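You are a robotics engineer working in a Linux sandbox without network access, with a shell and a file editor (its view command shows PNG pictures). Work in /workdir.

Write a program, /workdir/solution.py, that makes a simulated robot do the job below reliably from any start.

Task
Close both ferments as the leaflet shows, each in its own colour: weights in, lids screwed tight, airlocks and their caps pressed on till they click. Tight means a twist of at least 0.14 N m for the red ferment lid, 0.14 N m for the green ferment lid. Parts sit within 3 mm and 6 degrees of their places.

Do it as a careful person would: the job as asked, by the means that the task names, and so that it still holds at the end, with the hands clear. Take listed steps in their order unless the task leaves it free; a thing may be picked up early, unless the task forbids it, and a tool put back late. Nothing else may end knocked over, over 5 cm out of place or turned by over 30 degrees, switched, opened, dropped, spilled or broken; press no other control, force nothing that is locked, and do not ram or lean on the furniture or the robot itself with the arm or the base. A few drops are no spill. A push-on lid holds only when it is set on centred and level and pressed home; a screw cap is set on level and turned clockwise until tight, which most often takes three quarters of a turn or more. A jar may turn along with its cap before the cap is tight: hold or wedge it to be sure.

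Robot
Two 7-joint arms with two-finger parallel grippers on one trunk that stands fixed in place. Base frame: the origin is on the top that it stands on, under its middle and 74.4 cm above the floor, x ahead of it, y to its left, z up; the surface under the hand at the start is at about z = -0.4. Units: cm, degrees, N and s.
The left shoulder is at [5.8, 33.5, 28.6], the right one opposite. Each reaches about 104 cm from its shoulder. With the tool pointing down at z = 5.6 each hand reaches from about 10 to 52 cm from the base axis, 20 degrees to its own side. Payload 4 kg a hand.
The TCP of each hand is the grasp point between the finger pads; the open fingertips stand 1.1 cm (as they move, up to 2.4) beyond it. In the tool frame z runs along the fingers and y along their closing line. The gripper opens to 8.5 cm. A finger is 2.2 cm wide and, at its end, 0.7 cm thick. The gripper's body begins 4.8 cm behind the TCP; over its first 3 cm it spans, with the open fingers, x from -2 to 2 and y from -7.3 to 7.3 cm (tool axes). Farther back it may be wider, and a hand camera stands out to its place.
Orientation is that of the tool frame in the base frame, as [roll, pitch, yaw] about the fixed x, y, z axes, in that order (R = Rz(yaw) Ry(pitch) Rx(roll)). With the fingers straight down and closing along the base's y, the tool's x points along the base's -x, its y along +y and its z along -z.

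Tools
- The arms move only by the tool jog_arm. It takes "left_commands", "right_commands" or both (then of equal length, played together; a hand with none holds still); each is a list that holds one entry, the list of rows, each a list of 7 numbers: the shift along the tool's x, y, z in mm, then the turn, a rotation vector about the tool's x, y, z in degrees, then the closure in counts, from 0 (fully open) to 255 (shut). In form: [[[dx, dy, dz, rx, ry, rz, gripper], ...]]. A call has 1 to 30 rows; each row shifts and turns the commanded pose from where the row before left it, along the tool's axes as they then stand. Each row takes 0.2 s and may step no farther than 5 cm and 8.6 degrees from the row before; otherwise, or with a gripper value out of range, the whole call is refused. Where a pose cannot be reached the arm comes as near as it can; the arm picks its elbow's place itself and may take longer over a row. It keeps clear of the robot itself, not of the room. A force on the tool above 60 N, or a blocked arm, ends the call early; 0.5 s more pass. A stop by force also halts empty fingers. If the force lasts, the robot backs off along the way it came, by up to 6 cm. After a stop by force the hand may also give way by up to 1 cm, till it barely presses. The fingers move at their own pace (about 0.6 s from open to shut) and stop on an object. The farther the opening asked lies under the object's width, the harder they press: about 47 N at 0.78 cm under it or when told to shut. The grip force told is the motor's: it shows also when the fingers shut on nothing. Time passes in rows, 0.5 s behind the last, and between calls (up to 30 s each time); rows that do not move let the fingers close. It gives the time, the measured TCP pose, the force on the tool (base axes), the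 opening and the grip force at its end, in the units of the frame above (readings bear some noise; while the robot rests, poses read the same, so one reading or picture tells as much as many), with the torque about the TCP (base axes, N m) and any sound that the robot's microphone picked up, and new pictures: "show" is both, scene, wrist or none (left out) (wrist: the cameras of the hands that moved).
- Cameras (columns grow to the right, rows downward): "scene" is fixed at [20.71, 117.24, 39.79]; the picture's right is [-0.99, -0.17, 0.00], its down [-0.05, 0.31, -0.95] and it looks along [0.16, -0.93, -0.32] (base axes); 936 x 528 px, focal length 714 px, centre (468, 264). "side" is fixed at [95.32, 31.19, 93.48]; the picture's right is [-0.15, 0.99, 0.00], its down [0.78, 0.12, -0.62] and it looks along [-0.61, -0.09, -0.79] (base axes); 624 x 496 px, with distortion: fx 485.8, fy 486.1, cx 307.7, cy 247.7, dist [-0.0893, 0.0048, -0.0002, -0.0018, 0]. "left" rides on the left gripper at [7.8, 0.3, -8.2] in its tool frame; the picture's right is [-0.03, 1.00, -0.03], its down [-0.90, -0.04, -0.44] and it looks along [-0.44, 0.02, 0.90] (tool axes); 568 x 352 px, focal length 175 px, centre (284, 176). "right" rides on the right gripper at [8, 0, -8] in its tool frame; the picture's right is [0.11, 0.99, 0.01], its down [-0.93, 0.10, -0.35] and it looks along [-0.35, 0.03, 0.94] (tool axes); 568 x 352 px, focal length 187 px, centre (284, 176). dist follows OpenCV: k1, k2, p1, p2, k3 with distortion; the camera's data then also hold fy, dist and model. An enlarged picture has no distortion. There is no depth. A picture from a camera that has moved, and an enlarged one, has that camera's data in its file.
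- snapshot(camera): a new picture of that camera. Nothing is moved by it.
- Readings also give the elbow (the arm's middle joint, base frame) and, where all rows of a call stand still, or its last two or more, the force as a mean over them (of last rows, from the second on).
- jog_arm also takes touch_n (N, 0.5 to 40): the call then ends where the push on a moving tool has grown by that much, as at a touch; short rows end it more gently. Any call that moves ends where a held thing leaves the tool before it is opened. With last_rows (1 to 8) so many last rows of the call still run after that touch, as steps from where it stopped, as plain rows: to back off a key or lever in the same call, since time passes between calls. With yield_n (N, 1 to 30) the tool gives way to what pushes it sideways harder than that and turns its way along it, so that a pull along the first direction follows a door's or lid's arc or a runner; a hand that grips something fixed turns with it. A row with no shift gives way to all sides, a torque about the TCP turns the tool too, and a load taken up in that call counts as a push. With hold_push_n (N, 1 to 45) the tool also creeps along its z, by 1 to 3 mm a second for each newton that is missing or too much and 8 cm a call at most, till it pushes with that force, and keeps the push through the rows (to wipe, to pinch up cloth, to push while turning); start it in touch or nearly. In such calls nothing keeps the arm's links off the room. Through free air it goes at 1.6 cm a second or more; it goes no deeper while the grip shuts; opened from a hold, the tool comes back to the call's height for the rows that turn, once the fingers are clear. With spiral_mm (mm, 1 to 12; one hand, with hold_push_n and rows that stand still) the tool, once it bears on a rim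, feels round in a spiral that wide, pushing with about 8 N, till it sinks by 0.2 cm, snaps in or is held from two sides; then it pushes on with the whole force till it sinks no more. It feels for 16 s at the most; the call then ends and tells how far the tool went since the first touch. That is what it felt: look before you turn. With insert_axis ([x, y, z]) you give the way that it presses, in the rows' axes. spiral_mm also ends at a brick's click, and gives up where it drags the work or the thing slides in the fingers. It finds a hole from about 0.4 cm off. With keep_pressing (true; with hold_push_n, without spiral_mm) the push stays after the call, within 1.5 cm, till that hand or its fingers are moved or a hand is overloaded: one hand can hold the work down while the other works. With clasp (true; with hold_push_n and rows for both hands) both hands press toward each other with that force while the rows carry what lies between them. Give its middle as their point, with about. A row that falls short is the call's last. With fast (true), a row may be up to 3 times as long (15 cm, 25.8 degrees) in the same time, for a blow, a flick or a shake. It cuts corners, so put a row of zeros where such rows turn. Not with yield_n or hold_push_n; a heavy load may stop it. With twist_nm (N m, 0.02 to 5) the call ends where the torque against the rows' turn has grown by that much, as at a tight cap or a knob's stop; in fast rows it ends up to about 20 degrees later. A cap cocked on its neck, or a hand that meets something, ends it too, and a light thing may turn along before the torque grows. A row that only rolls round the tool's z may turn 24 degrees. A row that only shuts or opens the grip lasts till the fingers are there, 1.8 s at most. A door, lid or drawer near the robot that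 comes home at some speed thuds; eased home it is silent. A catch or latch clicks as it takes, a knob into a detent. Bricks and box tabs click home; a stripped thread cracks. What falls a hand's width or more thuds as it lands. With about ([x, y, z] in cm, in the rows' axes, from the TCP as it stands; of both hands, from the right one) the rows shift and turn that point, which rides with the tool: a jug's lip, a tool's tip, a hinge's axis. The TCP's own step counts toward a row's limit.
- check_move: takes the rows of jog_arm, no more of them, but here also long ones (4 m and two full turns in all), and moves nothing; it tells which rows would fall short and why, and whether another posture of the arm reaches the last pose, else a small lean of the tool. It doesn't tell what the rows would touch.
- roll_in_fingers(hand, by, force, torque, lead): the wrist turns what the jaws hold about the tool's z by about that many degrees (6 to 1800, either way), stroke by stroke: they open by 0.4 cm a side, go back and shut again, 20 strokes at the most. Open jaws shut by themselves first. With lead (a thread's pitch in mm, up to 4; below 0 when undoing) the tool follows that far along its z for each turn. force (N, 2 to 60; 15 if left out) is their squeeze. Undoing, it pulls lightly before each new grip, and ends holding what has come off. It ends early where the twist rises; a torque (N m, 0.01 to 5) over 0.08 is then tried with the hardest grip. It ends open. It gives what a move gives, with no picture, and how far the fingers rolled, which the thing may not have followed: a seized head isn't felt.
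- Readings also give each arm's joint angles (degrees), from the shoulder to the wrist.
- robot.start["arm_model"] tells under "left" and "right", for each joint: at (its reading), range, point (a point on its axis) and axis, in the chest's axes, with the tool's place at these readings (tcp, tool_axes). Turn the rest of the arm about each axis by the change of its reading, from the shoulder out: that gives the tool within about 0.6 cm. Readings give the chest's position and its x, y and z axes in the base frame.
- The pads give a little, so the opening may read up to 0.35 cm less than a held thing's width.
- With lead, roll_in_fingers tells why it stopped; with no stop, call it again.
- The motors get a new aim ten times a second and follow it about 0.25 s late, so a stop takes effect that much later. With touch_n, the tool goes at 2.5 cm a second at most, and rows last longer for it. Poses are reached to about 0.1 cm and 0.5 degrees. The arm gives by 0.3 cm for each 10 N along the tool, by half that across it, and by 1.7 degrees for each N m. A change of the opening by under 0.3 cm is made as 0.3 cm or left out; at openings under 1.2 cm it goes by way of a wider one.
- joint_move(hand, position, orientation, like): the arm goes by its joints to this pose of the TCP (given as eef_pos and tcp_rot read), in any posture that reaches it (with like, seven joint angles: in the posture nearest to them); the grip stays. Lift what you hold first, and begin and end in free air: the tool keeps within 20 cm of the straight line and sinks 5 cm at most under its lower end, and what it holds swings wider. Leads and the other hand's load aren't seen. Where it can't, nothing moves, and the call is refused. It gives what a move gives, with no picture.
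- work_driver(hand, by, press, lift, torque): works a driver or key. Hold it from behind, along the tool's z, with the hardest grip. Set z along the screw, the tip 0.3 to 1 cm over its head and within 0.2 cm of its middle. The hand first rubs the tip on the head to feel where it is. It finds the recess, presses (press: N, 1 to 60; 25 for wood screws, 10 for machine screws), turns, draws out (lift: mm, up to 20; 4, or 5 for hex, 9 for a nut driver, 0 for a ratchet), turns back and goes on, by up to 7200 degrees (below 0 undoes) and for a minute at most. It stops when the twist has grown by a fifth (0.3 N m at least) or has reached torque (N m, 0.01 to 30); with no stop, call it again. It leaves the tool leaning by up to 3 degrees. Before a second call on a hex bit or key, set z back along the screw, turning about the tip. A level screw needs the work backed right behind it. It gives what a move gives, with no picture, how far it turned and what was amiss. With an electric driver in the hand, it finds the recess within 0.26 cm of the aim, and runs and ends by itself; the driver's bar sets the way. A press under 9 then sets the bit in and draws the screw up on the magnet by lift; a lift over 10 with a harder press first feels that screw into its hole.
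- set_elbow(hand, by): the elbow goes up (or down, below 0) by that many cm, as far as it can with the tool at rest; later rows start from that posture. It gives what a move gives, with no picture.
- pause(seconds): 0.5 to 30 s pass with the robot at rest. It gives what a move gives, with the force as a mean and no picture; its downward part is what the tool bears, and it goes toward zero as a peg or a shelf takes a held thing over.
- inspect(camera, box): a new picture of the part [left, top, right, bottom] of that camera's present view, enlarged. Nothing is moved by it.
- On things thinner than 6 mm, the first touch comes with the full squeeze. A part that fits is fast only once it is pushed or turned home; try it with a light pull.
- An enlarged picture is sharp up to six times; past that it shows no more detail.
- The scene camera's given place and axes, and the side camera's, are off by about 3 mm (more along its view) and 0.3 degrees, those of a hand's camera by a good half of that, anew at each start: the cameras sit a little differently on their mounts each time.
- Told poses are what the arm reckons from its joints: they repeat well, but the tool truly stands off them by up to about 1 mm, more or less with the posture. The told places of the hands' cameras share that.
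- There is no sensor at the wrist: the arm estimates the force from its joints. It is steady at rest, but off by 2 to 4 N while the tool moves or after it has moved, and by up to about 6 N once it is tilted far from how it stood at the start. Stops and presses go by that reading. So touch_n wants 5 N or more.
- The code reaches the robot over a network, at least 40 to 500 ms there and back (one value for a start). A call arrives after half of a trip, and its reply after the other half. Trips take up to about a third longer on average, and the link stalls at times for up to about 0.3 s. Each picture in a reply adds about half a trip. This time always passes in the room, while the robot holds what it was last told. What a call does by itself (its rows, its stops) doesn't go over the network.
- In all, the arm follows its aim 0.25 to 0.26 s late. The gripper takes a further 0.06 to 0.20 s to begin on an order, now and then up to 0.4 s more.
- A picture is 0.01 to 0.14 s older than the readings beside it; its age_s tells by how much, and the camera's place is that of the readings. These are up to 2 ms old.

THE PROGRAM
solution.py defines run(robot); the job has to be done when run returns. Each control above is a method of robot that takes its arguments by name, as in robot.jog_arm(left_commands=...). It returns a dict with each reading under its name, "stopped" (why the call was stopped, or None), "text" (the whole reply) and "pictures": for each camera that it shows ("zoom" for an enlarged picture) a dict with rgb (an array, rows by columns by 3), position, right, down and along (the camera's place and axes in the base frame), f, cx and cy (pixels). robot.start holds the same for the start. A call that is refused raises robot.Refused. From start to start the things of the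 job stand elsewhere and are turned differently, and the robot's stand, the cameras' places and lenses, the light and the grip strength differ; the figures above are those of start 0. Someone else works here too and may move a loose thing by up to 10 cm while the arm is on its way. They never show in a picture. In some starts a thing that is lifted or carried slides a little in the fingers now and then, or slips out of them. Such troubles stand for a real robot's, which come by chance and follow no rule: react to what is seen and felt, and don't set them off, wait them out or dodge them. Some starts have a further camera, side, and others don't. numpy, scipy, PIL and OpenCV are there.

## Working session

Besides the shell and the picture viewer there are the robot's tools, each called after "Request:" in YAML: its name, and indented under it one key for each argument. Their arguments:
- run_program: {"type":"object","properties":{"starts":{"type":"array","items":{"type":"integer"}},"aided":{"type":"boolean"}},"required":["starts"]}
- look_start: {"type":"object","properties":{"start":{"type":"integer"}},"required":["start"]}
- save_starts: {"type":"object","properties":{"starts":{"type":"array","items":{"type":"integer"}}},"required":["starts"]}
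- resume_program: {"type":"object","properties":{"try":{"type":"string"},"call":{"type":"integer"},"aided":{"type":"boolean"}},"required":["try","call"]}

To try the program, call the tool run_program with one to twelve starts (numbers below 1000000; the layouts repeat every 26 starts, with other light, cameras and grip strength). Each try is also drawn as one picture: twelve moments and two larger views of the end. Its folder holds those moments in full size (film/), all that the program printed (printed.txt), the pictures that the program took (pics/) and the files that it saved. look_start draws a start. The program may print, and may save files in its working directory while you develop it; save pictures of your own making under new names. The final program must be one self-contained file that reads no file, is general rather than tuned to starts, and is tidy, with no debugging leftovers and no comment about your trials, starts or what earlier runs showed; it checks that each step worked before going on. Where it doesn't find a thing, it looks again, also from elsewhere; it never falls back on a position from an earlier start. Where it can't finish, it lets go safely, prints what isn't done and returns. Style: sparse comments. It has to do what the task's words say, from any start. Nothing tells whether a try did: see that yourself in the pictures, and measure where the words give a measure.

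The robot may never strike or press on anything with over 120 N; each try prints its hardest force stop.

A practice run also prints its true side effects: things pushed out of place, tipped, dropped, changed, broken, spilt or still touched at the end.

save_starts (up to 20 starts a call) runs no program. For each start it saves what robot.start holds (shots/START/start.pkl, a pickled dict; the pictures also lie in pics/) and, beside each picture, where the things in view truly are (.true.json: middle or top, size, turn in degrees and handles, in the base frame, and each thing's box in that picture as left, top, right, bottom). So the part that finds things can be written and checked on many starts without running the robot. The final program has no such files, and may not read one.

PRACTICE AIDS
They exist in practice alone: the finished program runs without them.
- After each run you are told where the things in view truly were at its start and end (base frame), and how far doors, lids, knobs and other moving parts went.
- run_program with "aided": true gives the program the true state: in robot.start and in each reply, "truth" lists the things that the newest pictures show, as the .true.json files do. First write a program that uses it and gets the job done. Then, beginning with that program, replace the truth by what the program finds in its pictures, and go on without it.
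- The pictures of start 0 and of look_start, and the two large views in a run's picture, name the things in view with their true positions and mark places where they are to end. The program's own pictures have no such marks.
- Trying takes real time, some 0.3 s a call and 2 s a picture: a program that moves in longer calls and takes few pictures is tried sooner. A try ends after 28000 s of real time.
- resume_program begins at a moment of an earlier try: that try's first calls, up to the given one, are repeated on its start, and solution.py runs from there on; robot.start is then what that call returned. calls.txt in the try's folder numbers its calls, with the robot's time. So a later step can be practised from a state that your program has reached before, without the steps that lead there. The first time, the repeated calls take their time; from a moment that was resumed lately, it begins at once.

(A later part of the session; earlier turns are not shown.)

View /workdir/runs/039_start203/film.png

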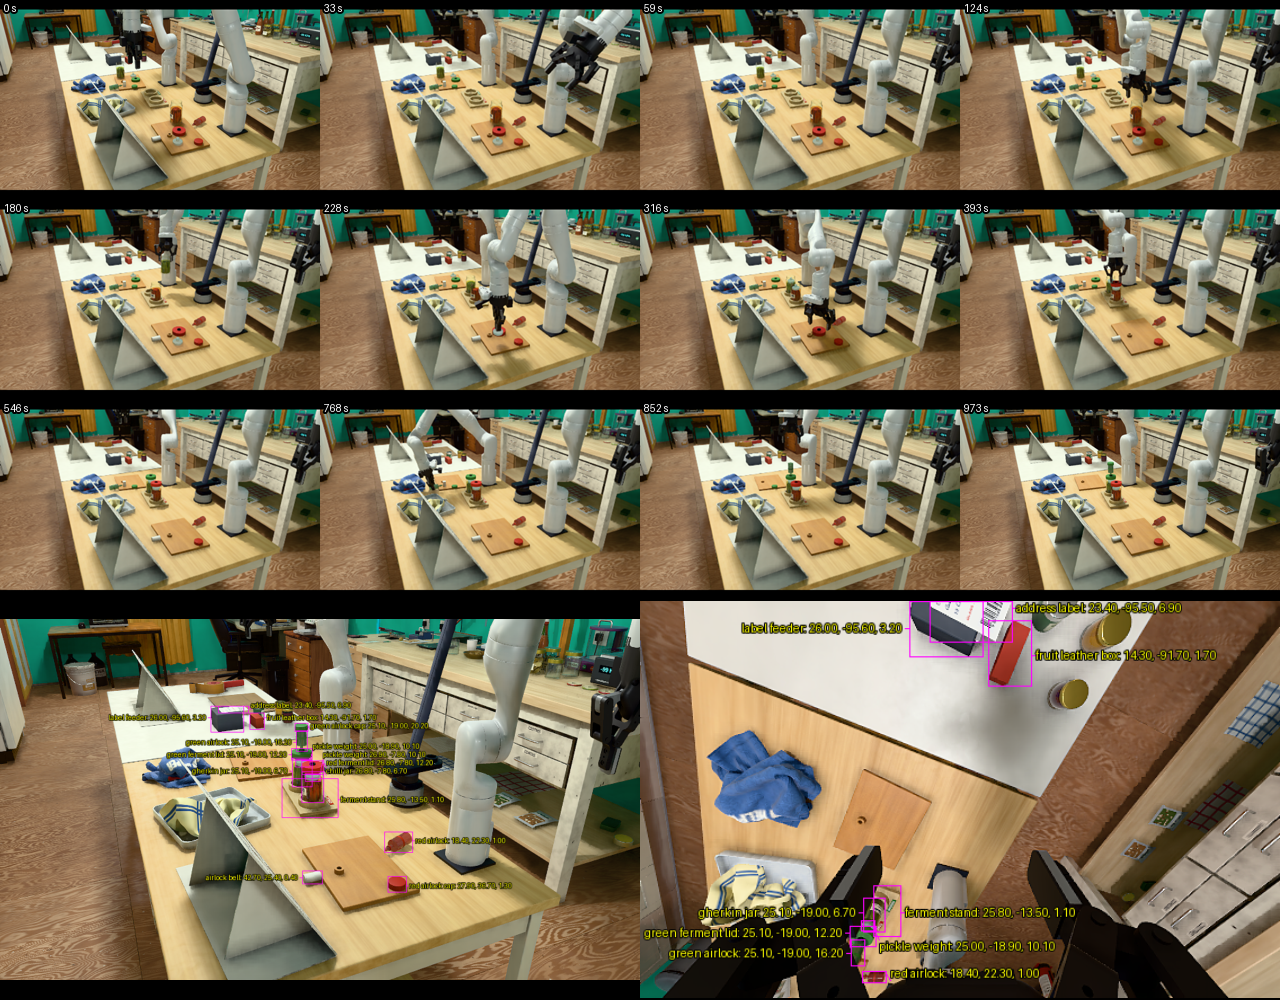

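View /workdir/runs/039_start205/film.png

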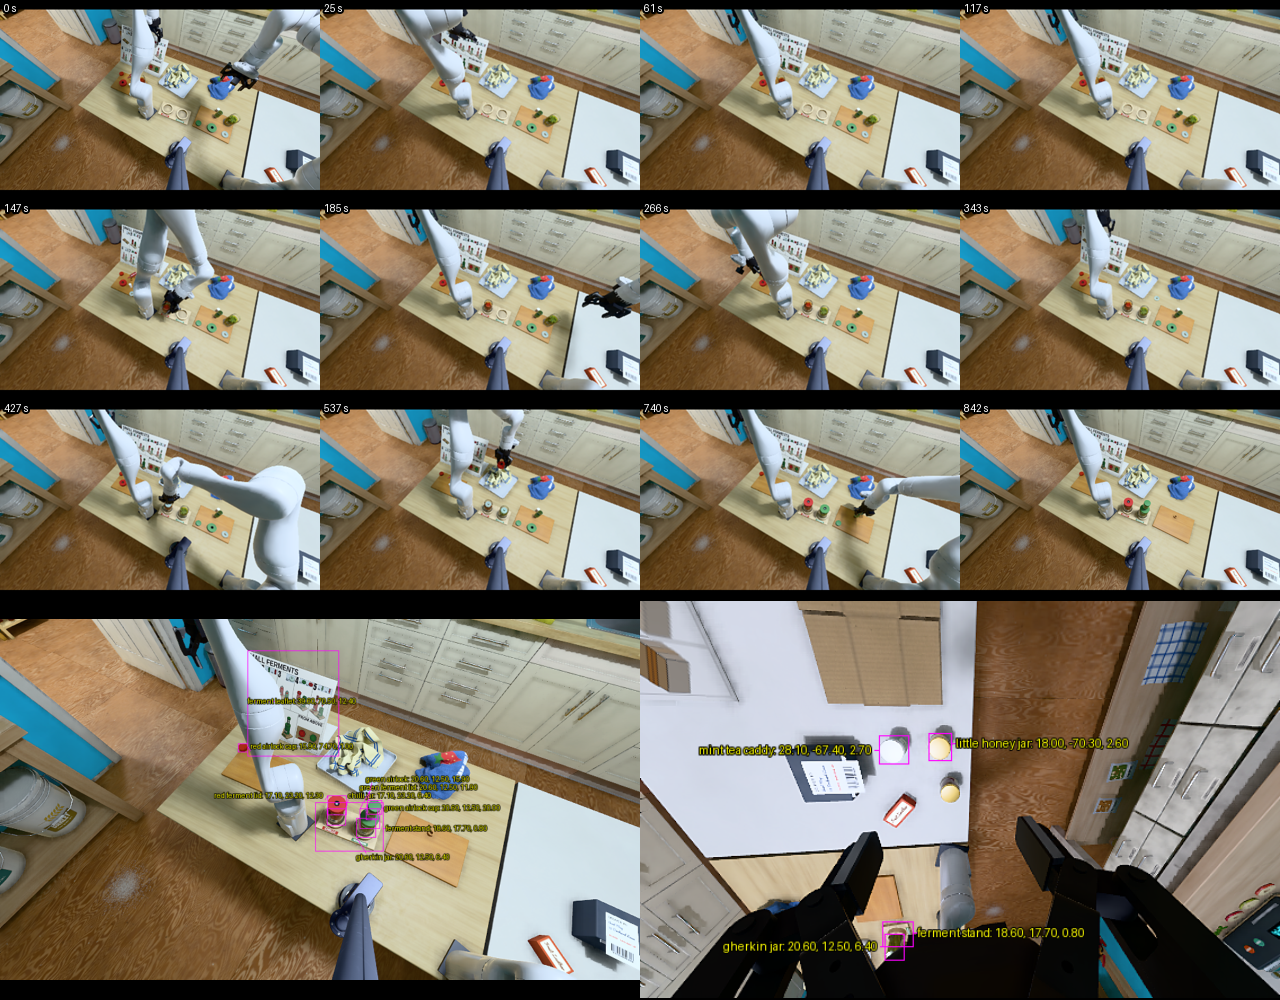

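```bash
cd /workdir; ls runs/039_start203 runs/039_start205; ls runs/039_start203/pics | wc -l; ls dev; cat src/50_plan.py 2>/dev/null || ls src
```

```text
runs/039_start203:
calls.txt
film
film.png
pics
printed.txt
solution.py

runs/039_start205:
calls.txt
film
film.png
pics
printed.txt
solution.py
302
base0.py
base1.py
cfg.py
debug.py
drop.py
dry.py
ds.py
e1.py
e2.py
e3.py
e4.py
e5.py
e6.py
e7.py
e8.py
e9.py
flip.py
ik.py
layouts.py
lint.py
logx.py
meas.py
probe.py
rec.py
rect.py
rect2.py
replay.py
sm.py
survey0.py
survey1.py
sv.py
t_conf.py
t_held.py
t_seek.py
tq.py
vis0.py
why.py
wt.py
# ---------------------------------------------------------------- choosing grasps and ways

YAWS = np.arange(0, 360, 15)
DETOUR, TOO_COSTLY = 3, 7


@dataclass
class Grasp:
    """A way to hold a part: `held` is its pose in the tool frame; direct ones allow fitting it."""
    held: Pose
    width: float
    direct: bool
    cost: float


def grasps(kind, width, height, depth, leans, direct, cost=0.0):
    """Grasps with the axis, at this height, lying depth behind the fingertips and leaning off the tool."""
    found = []
    for lean in {wrap(sign * lean) for lean in leans for sign in (1, -1)}:
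        tool = Pose(height * UP, DOWN @ turn(Y, lean)).advanced(depth - reach(width))
        if SHAPES[kind].distance(tool.place(np.vstack(tool_blocks(width)[8:]))).min() > 0.4:
            found.append(Grasp(tool.inverse(), width, direct, cost + 0.5 * min(abs(lean) / 60, 1.5)))
    return found


GRASPS = {
    'jar': (grasps('jar', 6.0, 7.2, 0, [0], True) + grasps('jar', 6.0, 7.8, 1.3, [15, 30, 45], True, 0.4)
            + grasps('jar', 6.0, 6.8, 1.3, range(45, 95, 9), True, 0.3)
            + grasps('jar', 6.0, 5.5, 1.3, range(45, 95, 9), True)
            + grasps('jar', 6.0, 3.0, 1.3, [90, 120, 140], False)),
    'weight': (grasps('weight', 1.38, 1.75, 0, [0], True) + grasps('weight', 1.38, 2.3, 0.5, [20, 40, 60], False)
               + grasps('weight', 4.3, 0.6, 0.4, range(0, 181, 20), False, 0.3)),
    'lid': grasps('lid', 6.1, 0.3, 0, [0], True) + grasps('lid', 6.1, 0.9, 0.4, range(20, 181, 10), False),
    'airlock': (grasps('airlock', 3.2, 5.5, 0, [0], True) + grasps('airlock', 3.2, 6.0, 0.9, range(15, 91, 15), True)
                + grasps('airlock', 3.2, 4.2, 0.9, [70, 90], True, 0.6)
                + grasps('airlock', 3.2, 7.4, 0.9, [50, 70, 90], True, 0.6)
                + grasps('airlock', 3.2, 5.5, 0.25, [90], False)
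                + grasps('airlock', 3.2, 3.6, 0.7, [90, 105, 125, 145], False)),
    'bell': (grasps('bell', 2.1, 2.6, 0, [0], True) + grasps('bell', 2.1, 3.1, 0.6, range(15, 91, 15), True)
             + grasps('bell', 2.1, 3.0, 0.3, [45, 60], True, 0.3)
             + grasps('bell', 2.1, 1.2, 0.6, [90, 115, 140], False)),
    'cap': grasps('cap', 3.82, 0.3, 0, [0], True) + grasps('cap', 3.82, 0.7, 0.2, range(20, 181, 10), False),
}
# The tilts at which a part may be set down: up to 55 degrees it settles upright, at 90 it stays lying.
RESTS = {'jar': (0, 8, 90), 'weight': (0, 15, 30, 45, 55), 'lid': (0, 15, 30, 45, 55, 90),
         'airlock': (90,), 'bell': (0, 8, 90), 'cap': (0, 15, 30, 45, 90)}


@dataclass
class Pick:
    hand: Hand
    grasp: Grasp
    tool: Pose
    opening: float
    cost: float
    rest: Pose = None

    @property
    def hover(self):
        return self.tool.advanced(-8)

    def __lt__(self, other):
        return self.cost < other.cost


def pinch(gaps, wanted, weight):
    """The cost of gaps that are narrower than wanted; steep once they close."""
    cost = weight * np.maximum(1 - gaps / wanted, 0) ** 2 + 10 * np.maximum(-gaps, 0)
    return cost.max(-1) + 2 * cost.mean(-1)


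def crowding(world, tools, opening, without=()):
    """The cost of how near the tool comes to things at each of these poses."""
    blocks = tool_blocks(opening)
    gaps, fingers = world.gaps(tools.place(np.vstack(blocks)), without), sum(map(len, blocks[:4]))
    return pinch(gaps[..., :fingers], 0.5, 1.2) + pinch(gaps[..., fingers:], 2.5, 3)


def effort(hand, tools, also=()):
    """The cost of reaching each pose, and the poses in `also` from it in the same posture."""
    chain = hand.chain
    postures = chain.easiest(tools)
    strains = [chain.strain(postures)] + [chain.strain(chain.nearest(other, postures)) for other in also]
    bulges = tools.place(np.array([chain.wrist, chain.wrist / 2, 0.6 * hand.mount.p]))
    beside_other = pinch(norm(bulges[..., :2] - chain.shoulder[:2] * [1, -1]) - 12, 13, 1.6)
    at_mast = 10 * ramp(-bearing((bulges[:, 0] - chain.shoulder) * hand.mirror), 92, 102)
    return np.max(strains, axis=0) + beside_other + at_mast + np.abs(postures - hand.posture).max(1) / 700


def placings(world, hand, part, held, width, targets, rise):
    """The least cost and its tool pose for bringing a held part down from `rise` to any of the targets."""
    tools = targets @ held.inverse()
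    costs = effort(hand, tools, [tools.shifted(rise * UP), tools.advanced(-6)])
    able = costs < max(costs.min() + 2, TOO_COSTLY)
    costs[~able] = np.inf
    if able.any():
        without = [other for other in world.parts.values() if other is part or other.fitted
                   and other.kind != 'lid' and norm((other.pose.p - targets.p[0])[:2]) < 1]
        costs[able] += np.maximum(crowding(world, tools[able], width + 1, without),
                                  crowding(world, tools[able].advanced(-5), width + 1, without))
    return costs.min(), tools[costs.argmin()]


def goal_of(world, part, held, width):
    """Where the part is let go: on its seat, or as near it as the fingers can follow."""
    seat = world.seat(part)
    if part.kind != 'bell':
        return seat
    free_length = held.inverse().place(tool_blocks(width)[0])[:, 2].min()
    return seat.advanced(part.entry - free_length + 0.15)


def fitting(world, hand, part, held, width):
    """The cost and the tool pose of the best way to bring a held part to its seat."""
    return placings(world, hand, part, held, width, goal_of(world, part, held, width).spun(YAWS), part.entry + 5)


def picks(world, hands, part, pose, direct):
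    """For each hand and grasp, the best way to take the part at this pose; the cheapest first."""
    found = []
    for hand, grasp in itertools.product(hands, GRASPS[part.kind]):
        if direct and not grasp.direct:
            continue
        tools = Pose(pose.p, any_frame(pose.axis)).spun(YAWS) @ grasp.held.inverse()
        costs = grasp.cost + effort(hand, tools, [tools.advanced(-8), tools.shifted(8 * UP)])
        costs += 2 * tools.rot[:, 2, 1] ** 2 + 0.004 * norm(pose.p - hand.chain.shoulder)
        able = (costs < TOO_COSTLY) & (tools.axis[:, 2] < 0.1)
        if able.any():
            tools, options = tools[able], []
            costs = costs[able] + crowding(world, tools, grasp.width, [part]) / 2
            for bump in part.bumps:
                costs += ramp(norm(tools.place(fingertips(grasp.width)) - bump).min(1), 2, 0)
            for slack, price in ((2.2, 0), (1.1, 0.3), (0.45, 1.1)):
                opening = grasp.width + slack
                way = [crowding(world, tools.advanced(-back), opening, [part]) for back in (0, 3, 8)]
                total = costs + price + 0.3 * slack * len(part.bumps) + np.max(way, axis=0)
                options.append(Pick(hand, grasp, tools[total.argmin()], opening, total.min()))
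            found.append(min(options))
    return sorted(found)


def direct_pick(world, hands, part, pose):
    """The best pick that takes the part from this pose straight to its seat."""
    best = Pick(None, None, None, 0, 4 * TOO_COSTLY)
    for pick in picks(world, hands, part, pose, True):
        if pick < best:
            pick.cost += fitting(world, pick.hand, part, pick.grasp.held, pick.grasp.width)[0]
            best = min(best, pick)
    return best


def free_spots(world, hand, part):
    """Level places with room to set the part down, each with the cost of going on from there."""
    hands = [hand, hand.other]
    groups = [board.place(grid(np.arange(-8, 9, 2), np.arange(-5, 6, 2), [THICK])) for board in world.boards]
    groups += [world.stand.place(grid(side * np.arange(0, 25, 3), np.arange(-18, 19, 3), [0])) for side in (1, -1)]
    chosen = []
    for spots in groups:
        around = world.gaps(spots[:, None] + np.vstack([circle(r, 3, 8) for r in (1, 3, 5)]), [part]).min(1)
        tools = Pose(spots + 3 * UP, DOWN)[:, None].spun(YAWS[::6])
        strains = np.sort([effort(one, tools.flat).reshape(len(spots), -1).min(1) for one in hands], axis=0)
        room = around + 0.2 * world.gaps(spots + 6 * UP, [part]) - 0.02 * np.abs(spots[:, 0] - 34)
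        # One place for the nearer hand, and one that both reach.
        merits = np.where(around > 2, room - strains, -np.inf)
        for i in {merit.argmax() for merit in merits if np.isfinite(merit.max())}:
            chosen.append((spots[i], direct_pick(world, hands, part, Pose(spots[i])).cost))
    return chosen


def resting_place(world, hand, part, held, width, spots):
    """The cost, tool pose and final pose of the best way to set a held part down."""
    options, prices = [(np.inf, None, None)], {tilt: tilt / 25 for tilt in RESTS[part.kind]}
    if part.pose.axis[2] < -0.2:
        # Failing all else, an overturned part is moved as it lies to where there is room to right it.
        prices[angle(part.pose.axis, UP)] = TOO_COSTLY + DETOUR
    for (spot, onward), tilt in itertools.product(spots, prices):
        for rot in turn(Y, [tilt, -tilt][:1 + (tilt > 0)]):
            local = Pose(at_height(-rot[:, 2] * part.shape.height / 2, part.shape.underside(rot[:, 2])), rot)
            cost, tool = placings(world, hand, part, held, width, Pose(spot).spun(YAWS) @ local, 8)
            cost += onward + prices[tilt] + 0.005 * norm(spot - part.pose.p)
            options.append((cost, tool, tool @ held if tilt >= 90 else Pose(spot)))
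    return min(options, key=lambda option: option[0])


def choose_pick(world, hands, part):
    """The best pick from which the part can be fitted, or else be set down to be taken anew."""
    best = direct_pick(world, hands, part, part.pose)
    if best.cost > DETOUR + 1:
        spots = free_spots(world, hands[0], part)
        for pick in picks(world, hands, part, part.pose, False)[:12]:
            cost, _, pick.rest = resting_place(world, pick.hand, part, pick.grasp.held, pick.grasp.width, spots)
            pick.cost += cost + DETOUR
            best = min(best, pick)
    if best.hand is None:
        raise Setback(f'no way to take the {part}')
    return best


def paced(chain, knots):
    """Postures from knot to knot, straight in the joints and a row apart."""
    fine = np.vstack([np.linspace(a, b, 40) for a, b in itertools.pairwise(knots)])
    poses = chain.forward(fine)
    steps = poses[:-1].inverse() @ poses[1:]
    rows = np.maximum(norm(steps.p) / 4, np.degrees(Rotation.from_matrix(steps.rot).magnitude()) / 7)
    clock = np.concatenate([[0], np.cumsum(rows + 1e-6)])
    ticks = np.linspace(0, clock[-1], int(clock[-1]) + 2)
    return np.stack([np.interp(ticks, clock, joint) for joint in fine.T], 1)


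def clearance(world, hand, postures, without=()):
    """How near the arm and its load come to anything in each posture."""
    spine = hand.chain.spine(postures)
    other_arm = hand.other.chain.spine(hand.other.read('joint angles')[None])[0]
    return np.min([world.gaps(hand.chain.forward(postures).place(hand.cloud), [hand.part, *without]).min(1),
                   world.gaps(spine[:, 8:16]).min(1) - 4,
                   norm(spine[:, :, None] - other_arm).min((1, 2)) - 12.5], axis=0)


def route(world, hand, posture):
    """Postures that lead to this one, raised and drawn in as far as things require."""
    options = []
    for span, top in itertools.product((100, 55, 40), world.table + np.array([0, 14, 20, 27, 35, 45])):
        corners = [hand.chain.raised(end, top, span) for end in (hand.posture, posture)]
        postures = paced(hand.chain, [hand.posture, *corners, posture])
        gaps = clearance(world, hand, postures)[1:-1, None]
        cramped = np.sum(pinch(gaps, 3.5, 3) + pinch(gaps, 1, 30))
        options.append((cramped + 0.1 * len(postures), postures))
        if cramped < 0.1:
            break
    postures = min(options, key=lambda option: option[0])[1]
    gaps = clearance(world, hand, postures, [part for part in world.parts.values() if part.astray])
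    if gaps.min() < min(gaps[0] - 0.2, np.clip(gaps[-1] - 0.2, -0.5, 0.3)):
        raise Setback(f'no free way for the {hand.side} hand')
    return postures


def turning_room(world, hand, lid, way=1):
    """How far the tool can turn over the lid: clockwise, or with way = -1 back."""
    steps = np.arange(5, 161 - way * hand.roll, 5)
    body = np.vstack(tool_blocks(OPEN)[6:-1])
    gaps = world.gaps(hand.pose.spun(way * np.r_[0, steps]).place(body), [lid, *world.stack(lid.ferment)]).min(1)
    return 5 * np.cumprod(gaps[1:] > min(gaps[0] - 0.1, 0.7)).sum()


def overlooks(hand, point, rings):
    """Tool poses, fingers down, that have the camera on these rings (radius, height) over the point."""
    eyes = point + np.vstack([circle(radius, height, 8) for radius, height in rings])
    tools = Pose(eyes)[:, None] @ ORIGIN.spun(YAWS[::3]) @ Pose(np.zeros(3), DOWN) @ Pose(-hand.mount.p)
    return tools.flat


def vantages(world, hand, shape, pose, tools, count, without, endwise):
    """Tool poses, out of these, from which the shape is best seen from different sides, or endwise its foot."""
    points = pose.place(shape.ring_points)
    eyes = (tools @ hand.mount).p
    seen = np.mean(hand.would_see(tools, points) & ~world.hides(points, eyes, without), axis=1)
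    costs = effort(hand, tools) + 0.02 * norm(tools.p - tools.p.mean(0)) + 3 * (1 - seen + ramp(seen, 0.3, 0))
    gaps = world.gaps(tools.place(hand.cloud), [hand.part])
    costs += np.where(gaps.min(1) > 0.8, pinch(gaps, 3, 4), np.inf)
    costs += 3 * endwise * ramp(angle(pose.p - eyes, pose.axis), 60, 80)
    if np.isinf(costs.min()):
        raise Setback(f'no room for the {hand.side} hand to look')
    chosen = []
    for _ in range(count):
        chosen.append(costs.argmin())
        costs += 4 * ramp(angle(eyes - pose.p, eyes[chosen[-1]] - pose.p), 24, 5)
        costs += angle(tools.rot[..., 0], tools.rot[chosen[-1], :, 0]) / 300
    return [tools[i] for i in reversed(chosen)]
```

```bash
cd /workdir && cat dev/replay.py dev/why.py dev/logx.py dev/rec.py dev/debug.py; cat lg.sh sm.sh; ls src; head -5 runs/039_start205/calls.txt
```

```text
import sys,os,pickle,runpy,cv2
d=os.path.abspath(sys.argv[1]); f=open(d+'/rec.pkl','rb'); R=[]
while True:
    try: R.append(pickle.load(f))
    except Exception: break
class Rob:
    replay=True
    class Refused(Exception): pass
    def __init__(s): s.n=0; s.truth={}; s.start=s._get()
    def _get(s):
        r=dict(R[s.n][2])
        if 'refused' in r: raise s.Refused(r['refused'])
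        for t in r.get('truth',[]): s.truth[t['name']]=[u for u in r['truth'] if u['name']==t['name']]
        r['pictures']={k:dict(c,rgb=cv2.imdecode(c['rgb'],1)) for k,c in r['pictures'].items()}; return r
    def __getattr__(s,name):
        def call(**kw):
            s.n+=1; assert R[s.n][0]==name,(s.n,name,R[s.n][0]); return s._get()
        return call
sol=os.path.abspath(sys.argv[2]) if len(sys.argv)>2 else d+'/solution.py'
os.makedirs(d+'/replay',exist_ok=True); os.chdir(d+'/replay'); os.system('rm -rf *')
runpy.run_path(sol)['run'](Rob())
import sys; sys.path.insert(0,'dev')
from dry import *
import dry as D, lib
D.V=True
_r=lib.route
def route(w,h,q):
    try: return _r(w,h,q)
    except Setback:
        print(where(),h.posture,q,h.pose.p,h.pose.axis,h.chain.forward(q[None]).p,h.chain.forward(q[None]).axis)
        for span,top in itertools.product((100,40),(0,14,27,45)):
            P=paced(h.chain,[h.posture,*[h.chain.raised(e,top,span) for e in(h.posture,q)],q]); g=clearance(w,h,P); print(span,top,len(g),g.argmin(),g.min().round(2),g[[0,-1]],h.chain.forward(P).p[g.argmin()])
        raise SystemExit
lib.route=route
_v=lib.vantages
def vantages(w,h,shape,pose,tools,*a):
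    try: return _v(w,h,shape,pose,tools,*a)
    except Setback:
        print(where(),pose.p,pose.axis,tools.p.mean(0),tools.axis[0],np.sort(effort(h,tools))[:5],np.sort(w.gaps(tools.place(h.cloud),[h.part]).min(1))[-5:]); raise SystemExit
lib.vantages=vantages
_c=lib.choose_pick
def choose_pick(w,hs,p):
    try: return _c(w,hs,p)
    except Setback:
        print(where(),p.middle,p.pose.axis,[h.side for h in hs],free_spots(w,hs[0],p),[(k.hand.side,round(k.cost,1)) for k in picks(w,hs,p,p.pose,False)[:5]]); raise SystemExit
lib.choose_pick=choose_pick
for s in eval(sys.argv[1]):
    try: D.dry(s)
    except SystemExit: print('## stop',s)
import pickle, time, sys
_lf = open('log.txt', 'a')
def print(*a, **k):
    with np.printoptions(precision=2, suppress=True, linewidth=200):
        _lf.write(' '.join(f'{x:.2f}' if isinstance(x, float) else str(x) for x in a) + '\n'); _lf.flush()
class Rec:
    def __init__(s, robot):
        s._r = robot; s.start = robot.start; s.Refused = robot.Refused; s._f = open('rec.pkl', 'wb'); s.n = 0; s.truth = {}; s._put('start', {}, robot.start)
    def _put(s, name, kw, r):
        for t in r.get('truth', []): s.truth[t['name']] = [u for u in r['truth'] if u['name'] == t['name']]
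        r = dict(r); r['pictures'] = {k: dict(c, rgb=cv2.imencode('.png', c['rgb'])[1]) for k, c in r.get('pictures', {}).items()}
        pickle.dump((name, kw, r), s._f); s._f.flush()
    def __getattr__(s, name):
        def call(**kw):
            s.n += 1
            try: r = getattr(s._r, name)(**kw)
            except s.Refused as e:
                s._put(name, kw, {'refused': str(e)}); print('REFUSED', name, e); raise
            s._put(name, kw, r); return r
        return call
import os, traceback
cv2.setNumThreads(1)
_J = {'fits': []}
def _name(p): return {'jar': {'red': 'chilli jar', 'green': 'gherkin jar'}[p.ferment], 'weight': 'pickle weight', 'bell': 'airlock bell', 'lid': p.ferment + ' ferment lid', 'airlock': p.ferment + ' airlock', 'cap': p.ferment + ' airlock cap'}[p.kind]
def _true(p, pose=None):
    pose = pose or p.pose; ts = _J['robot'].truth.get(_name(p))
    return min(ts, key=lambda t: norm(pose.at(p.shape.height / 2) - t['centre'])) if ts and pose else None
def _err(p, pose=None):
    pose = pose or p.pose; t = _true(p, pose)
    if pose is None: return 'NONE'
    m = pose.at(p.shape.height / 2)
    with np.printoptions(precision=2, suppress=True):
        return f'at {m} tilt {angle(pose.axis, UP):.1f}' + (f" err {m - t['centre']} true tilt {t['tilt']}" if t else '')
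_refine = refine
def refine(shape, pose, views, *a, **k):
    f = _refine(shape, pose, views, *a, **k); _J.setdefault('fits', []).append((shape, f, views)); del _J['fits'][:-6]; return f
def _crop(v, shape, pose, size=300):
    P, px, n, l = v.trace(shape, pose); lo, hi = px.min(0), px.max(0); c = (lo + hi) / 2; h = (hi - lo).max() * .62; k = size / 2 / h
    im = cv2.warpAffine(np.clip(v.rgb, 0, 255).astype(np.uint8)[..., ::-1].copy(), np.c_[np.eye(2) * k, size / 2 - k * c], (size, size), flags=cv2.INTER_CUBIC)
    for q in px[(l > 0) & v.shows(P)]: cv2.circle(im, tuple(int(round(x * 16)) for x in (q - c) * k + size / 2), 16, (255, 0, 0), -1, cv2.LINE_AA, 4)
    return im
def _draw(tag, pose=None):
    shape, f, views = _J['fits'][-1]; views = _J.pop('views', views); os.makedirs('dbg', exist_ok=True); n = _J['robot'].n
    h = _J.get('hand'); name = [k for k, s in SHAPES.items() if s is shape]
    with open('fits.pkl', 'ab') as o: pickle.dump(dict(tag=tag, n=n, shape=name and name[0], pose=_plain(pose or f.pose), prior=_plain(_J.pop('prior', None)), tool=h and _plain(h.pose), match=f.match, part=str(_J.get('part')), truth=dict(_J['robot'].truth),
        views=[dict(rgb=cv2.imencode('.png', np.uint8(np.clip(v.rgb, 0, 255)))[1], clear=cv2.imencode('.png', v.clear)[1], position=v.eye, right=v.axes[0], down=v.axes[1], along=v.axes[2], f=v.f, cx=v.centre[0] + .5, cy=v.centre[1] + .5) for v in views]), o)
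    for i, v in enumerate(views):
        im = _crop(v, shape, pose or f.pose)
        for c, w in (((0, 0, 0), 3), ((255, 255, 255), 1)): cv2.putText(im, f'{n} {tag}', (2, 14), 0, .5, c, w)
        cv2.imwrite(f'dbg/{n:04d}_{tag}_{i}.png', im)
def _ms(n): return 'm ' + ' '.join(f'{f.match:.2f}' for _, f, _ in _J['fits'][-n:])
def _hook(cls, name, after=None, before=None):
    f = getattr(cls, name)
    def g(self, *a, **k):
        if before: before(self, *a, **k)
        try: r = f(self, *a, **k)
        except Setback as e:
            if after and name in ('jog', 'check_carrier', 'check_load'): after(self, 'EXC', *a, **k)
            raise
        if after: after(self, r, *a, **k)
        return r
    setattr(cls, name, g)
def _t(): return f"[{_J['robot'].n} {_J['job'].readings['clock']:.0f}s]"
def _jog(h, r, steps, **k):
    ex = [x for x in h.readings['text'].split('\n') if not x.startswith(('left_', 'right_', 'chest', 'clock')) and 'joints allow' not in x and x.strip()]
    if k or r or ex or not np.any(steps): print('      ', _t(), h.side[0], len(steps), {a: b for a, b in k.items() if a != 'insert_axis'} or '', h.pose.p, 'F', h.read('contact_force'), 'Mz', float(h.read('moment')[2]), 'w', h.width, float(h.read('gripper_force')), 'j7', int(h.read('joint angles')[6]), ex or '', *(['short', float(_J['job'].shortfall(h))] if h.part and k else []))
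_hook(Hand, 'jog', _jog)
_hook(Hand, 'swing_to', before=lambda h, g, q: h.pose.near(g, .1, 1) or print('   SWING', _t(), h.pose.p, g.p, q, h.read('joint angles')))
_hook(Hand, 'calibrate', lambda h, r: print('calib', h.side, h.correction.p, _ms(1)))
def _sv(j, r):
    print(_t(), 'survey table', j.world.table, 'stand', j.world.stand.p, len(j.world.boards))
    for p in j.world.parts.values():
        t = _true(p)
        if not t or norm(p.middle - t['centre']) > .5 or abs(angle(p.pose.axis, UP) - t['tilt']) > 6: print('  ', p, _err(p))
_hook(Job, 'survey', _sv)
def _cf(j, r, p, views): print('   confirm', _t(), r, _J.pop('tr', ''), _ms(3), _err(p), _J.pop('open', '')); _J['views'] = views; _draw('loc-' + p.kind, p.pose if r else None)
_hook(Job, 'confirm', _cf, lambda *a: _J.update(fits=[], tr=[]))
_hook(Job, 'tell_ends', lambda j, r, p: print('   ends', _t(), _err(p), _J.pop('tr', '')), lambda *a: _J.update(tr=[]))
_track = track
def track(*a, **k):
    f = _track(*a, **k); _J['tr'] = (_J.get('tr', []) + [round(float(f.match), 2)])[-2:]; return f
_hook(Job, 'hunt', lambda j, r, p: print('   HUNT', _t(), p, _err(p)))
def _sk(w, f, p, views, area=None):
    if len(views) > 4: return
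    f = f.pose and f
    print('   seek', f and (_err(p, f.pose), round(float(f.match), 2)), [(t['centre'], t['tilt']) for t in _J['robot'].truth.get(_name(p), [])])
    _J['fits'].append((p.shape, f or Fit(p.pose, 0), views)); _J.update(part=p, prior=p.pose); _draw('seek-' + p.kind)
_hook(World, 'seek', _sk)
def _cl(j, r, h): d = _J['held'].inverse() @ h.held; print('   load', _t(), r or '', _ms(3), 'moved', h.held.p - _J['held'].p, angle(d.axis, UP), _err(h.part, h.load)); _draw('held-' + h.part.kind, h.load)
_hook(Job, 'check_load', _cl, lambda j, h: _J.update(held=h.held, hand=h, prior=h.load))
_realign = realign
def realign(shape, pose, views, loose):
    f = _realign(shape, pose, views, loose); _J['fits'].append((shape, f, views)); return f
def _cc(j, r, h, p, hover): c = j.world.carrier(p); print('   carrier', _t(), r or '', _ms(2), 'moved', j.world.seat(p).p - _J['seat'].p, _err(c) if c else ''); _draw('for-' + p.kind)
_hook(Job, 'check_carrier', _cc, lambda j, h, p, hv: _J.update(seat=j.world.seat(p)))
def _ap(j, k, p): print('   pick', _t(), k.hand.side, 'cost', k.cost, 'lean', angle(k.grasp.held.axis, -UP), 'tooltilt', angle(k.tool.axis, -UP), 'open', k.opening, 'STAGE' if k.rest else '', k.hand.read('joint angles').round())
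_hook(Job, 'approach', _ap)
_hook(Job, 'take', lambda j, k, p: print('   taken', _ms(1)))
def _ft(j, r, p):
    c = j.world.carrier(p); t = _true(p); u = _true(c) if c else None
    if t and (u or not c):
        base = np.array(u['centre']) - c.shape.height / 2 * UP if c else j.world.ring(p.ferment).p
        print('   DONE', _t(), 'true foot on carrier', np.array(t['centre']) - p.shape.height / 2 * UP - base, 'tilt', t['tilt'], 'yaw', t['yaw'], u and u['yaw'])
_hook(Job, 'fit', _ft, lambda j, p: (print(_t(), f'{time.time() - _J["t0"]:.0f}r', '==', p), _save(j), _J.update(part=p)))
def _save(j):
    import gzip
    with gzip.open(f"state_{_J['robot'].n}.pkl", 'wb', 1) as f: pickle.dump(_plain({'world': j.world, 'hands': j.hands, 'readings': {k: v for k, v in j.readings.items() if k != 'pictures'}}), f)
def _plain(o):
    if isinstance(o, (list, tuple)): return type(o)(map(_plain, o))
    if isinstance(o, dict): return {k: _plain(v) for k, v in o.items()}
    if isinstance(o, np.ndarray) and o.size > 1e6: return np.float16(np.minimum(o, 7))
    if type(o).__name__ in globals() and hasattr(o, '__dict__'): return {'__cls': type(o).__name__, **{k: _plain(v) for k, v in vars(o).items() if k not in ('robot', 'readings', 'other')}}
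    return o
def _rich(o):
    if isinstance(o, (list, tuple)): return type(o)(map(_rich, o))
    if isinstance(o, np.ndarray) and o.dtype == np.float16: return np.float32(o)
    if isinstance(o, dict):
        d = {k: _rich(v) for k, v in o.items()}
        if '__cls' not in d: return d
        r = object.__new__(globals()[d.pop('__cls')]); vars(r).update({'bumps': [], **d} if 'false_places' in d else d); return r
    return o
def _restore(robot, fn):
    import gzip
    d = _rich(pickle.load(gzip.open(fn))); first = pickle.load(open(os.path.dirname(fn) + '/first.pkl', 'rb'))
    now, robot.start = robot.start, first; j = Job(robot); j.readings.update(d['readings']); j.readings.update(now); j.world = d['world']
    for h, g in zip(j.hands, d['hands']): vars(h).update(vars(g))
    j.lost = False; j.surveys = 1; robot.n = int(fn.split('_')[-1][:-4]); return j
_open = openness
def openness(s, p, vs):
    r = _open(s, p, vs); _J['open'] = f'open {r:.2f} ' + _ms(2)
    if abs(p.axis[2]) < .5: print('   end', _J.pop('open')); _draw('end', p)
    return r
def _cs(j, r, h, p): print('   seated', _t(), r, _ms(1), p.pose.p - j.world.seat(p).p); _draw('in-' + p.kind)
_hook(Job, 'is_seated', _cs)
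def _tg(j, r, h, p): print('   tight', _t(), np.array(r), 'turned', (_J['rel'] - _rel(j, p) - 200) % 360 + 200 if _true(p) else '')
def _rel(j, p): return _true(p) and _true(p)['yaw'] - _true(j.world.carrier(p))['yaw']
_hook(Job, 'tighten', _tg, lambda j, h, p: _true(p) and print('   wound', (_J['rel'] - _rel(j, p) - 200) % 360 + 200))
_hook(Job, 'screw_on', None, lambda j, h, t: _J.update(rel=_rel(j, h.part)))
def run(robot):
    _J['t0'] = time.time(); _J['robot'] = robot if hasattr(type(robot), 'replay') else Rec(robot); _J['job'] = _restore(_J['robot'], RESUME) if 'RESUME' in globals() else Job(_J['robot']); pickle.dump(_J['robot'].start, open('first.pkl', 'wb'))
    try: _J['job'].run()
    except (Exception, SystemExit): print('CRASH', traceback.format_exc().replace('\n', '\n>'))
    print(_t(), 'END', time.time() - _J['t0'])
#!/bin/bash
# lg.sh rundir [width] [v]  (v: with jog lines)
cat runs/$1/log.txt | grep -v '^  File\|^    [a-z~^]\|^ *[~^]*$' | { [ -n "$3" ] && cat || grep -v '^       \[' ; } | sed "s/; the commanded pose.*got//; s/ ([a-z]* hand): the force on the tool changed by as much as was asked/ TOUCH/; s/ferment's //; s/{'touch_n': \([0-9]*\)}/t\1/; s/  */ /g" | cut -c1-${2:-220}
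#!/bin/bash
# short view of runs
for d in runs/$1; do echo "#### $d"; ./lg.sh ${d#runs/} ${2:-190} | grep -v '^calib\|^ taken\|^ confirm.*True\|^ load \[[0-9 s]*\] m\|^ carrier \[[0-9 s]*\] m\|^ seated.*True\|^ DONE\|^ pick\|r ==\|^ wound\|^ end open'; grep -h 'out of reach\|heard: [^s]\|blocked\|above 60' $d/log.txt | cut -c8-300 | head -5; done
00_head.py
10_chain.py
15_shapes.py
20_view.py
25_fit.py
30_world.py
40_hand.py
50_plan.py
60_job.py
1 1.4 s jog_arm
2 2.4 s jog_arm
3 6.3 s jog_arm
4 8.5 s joint_move
5 12.3 s jog_arm
```

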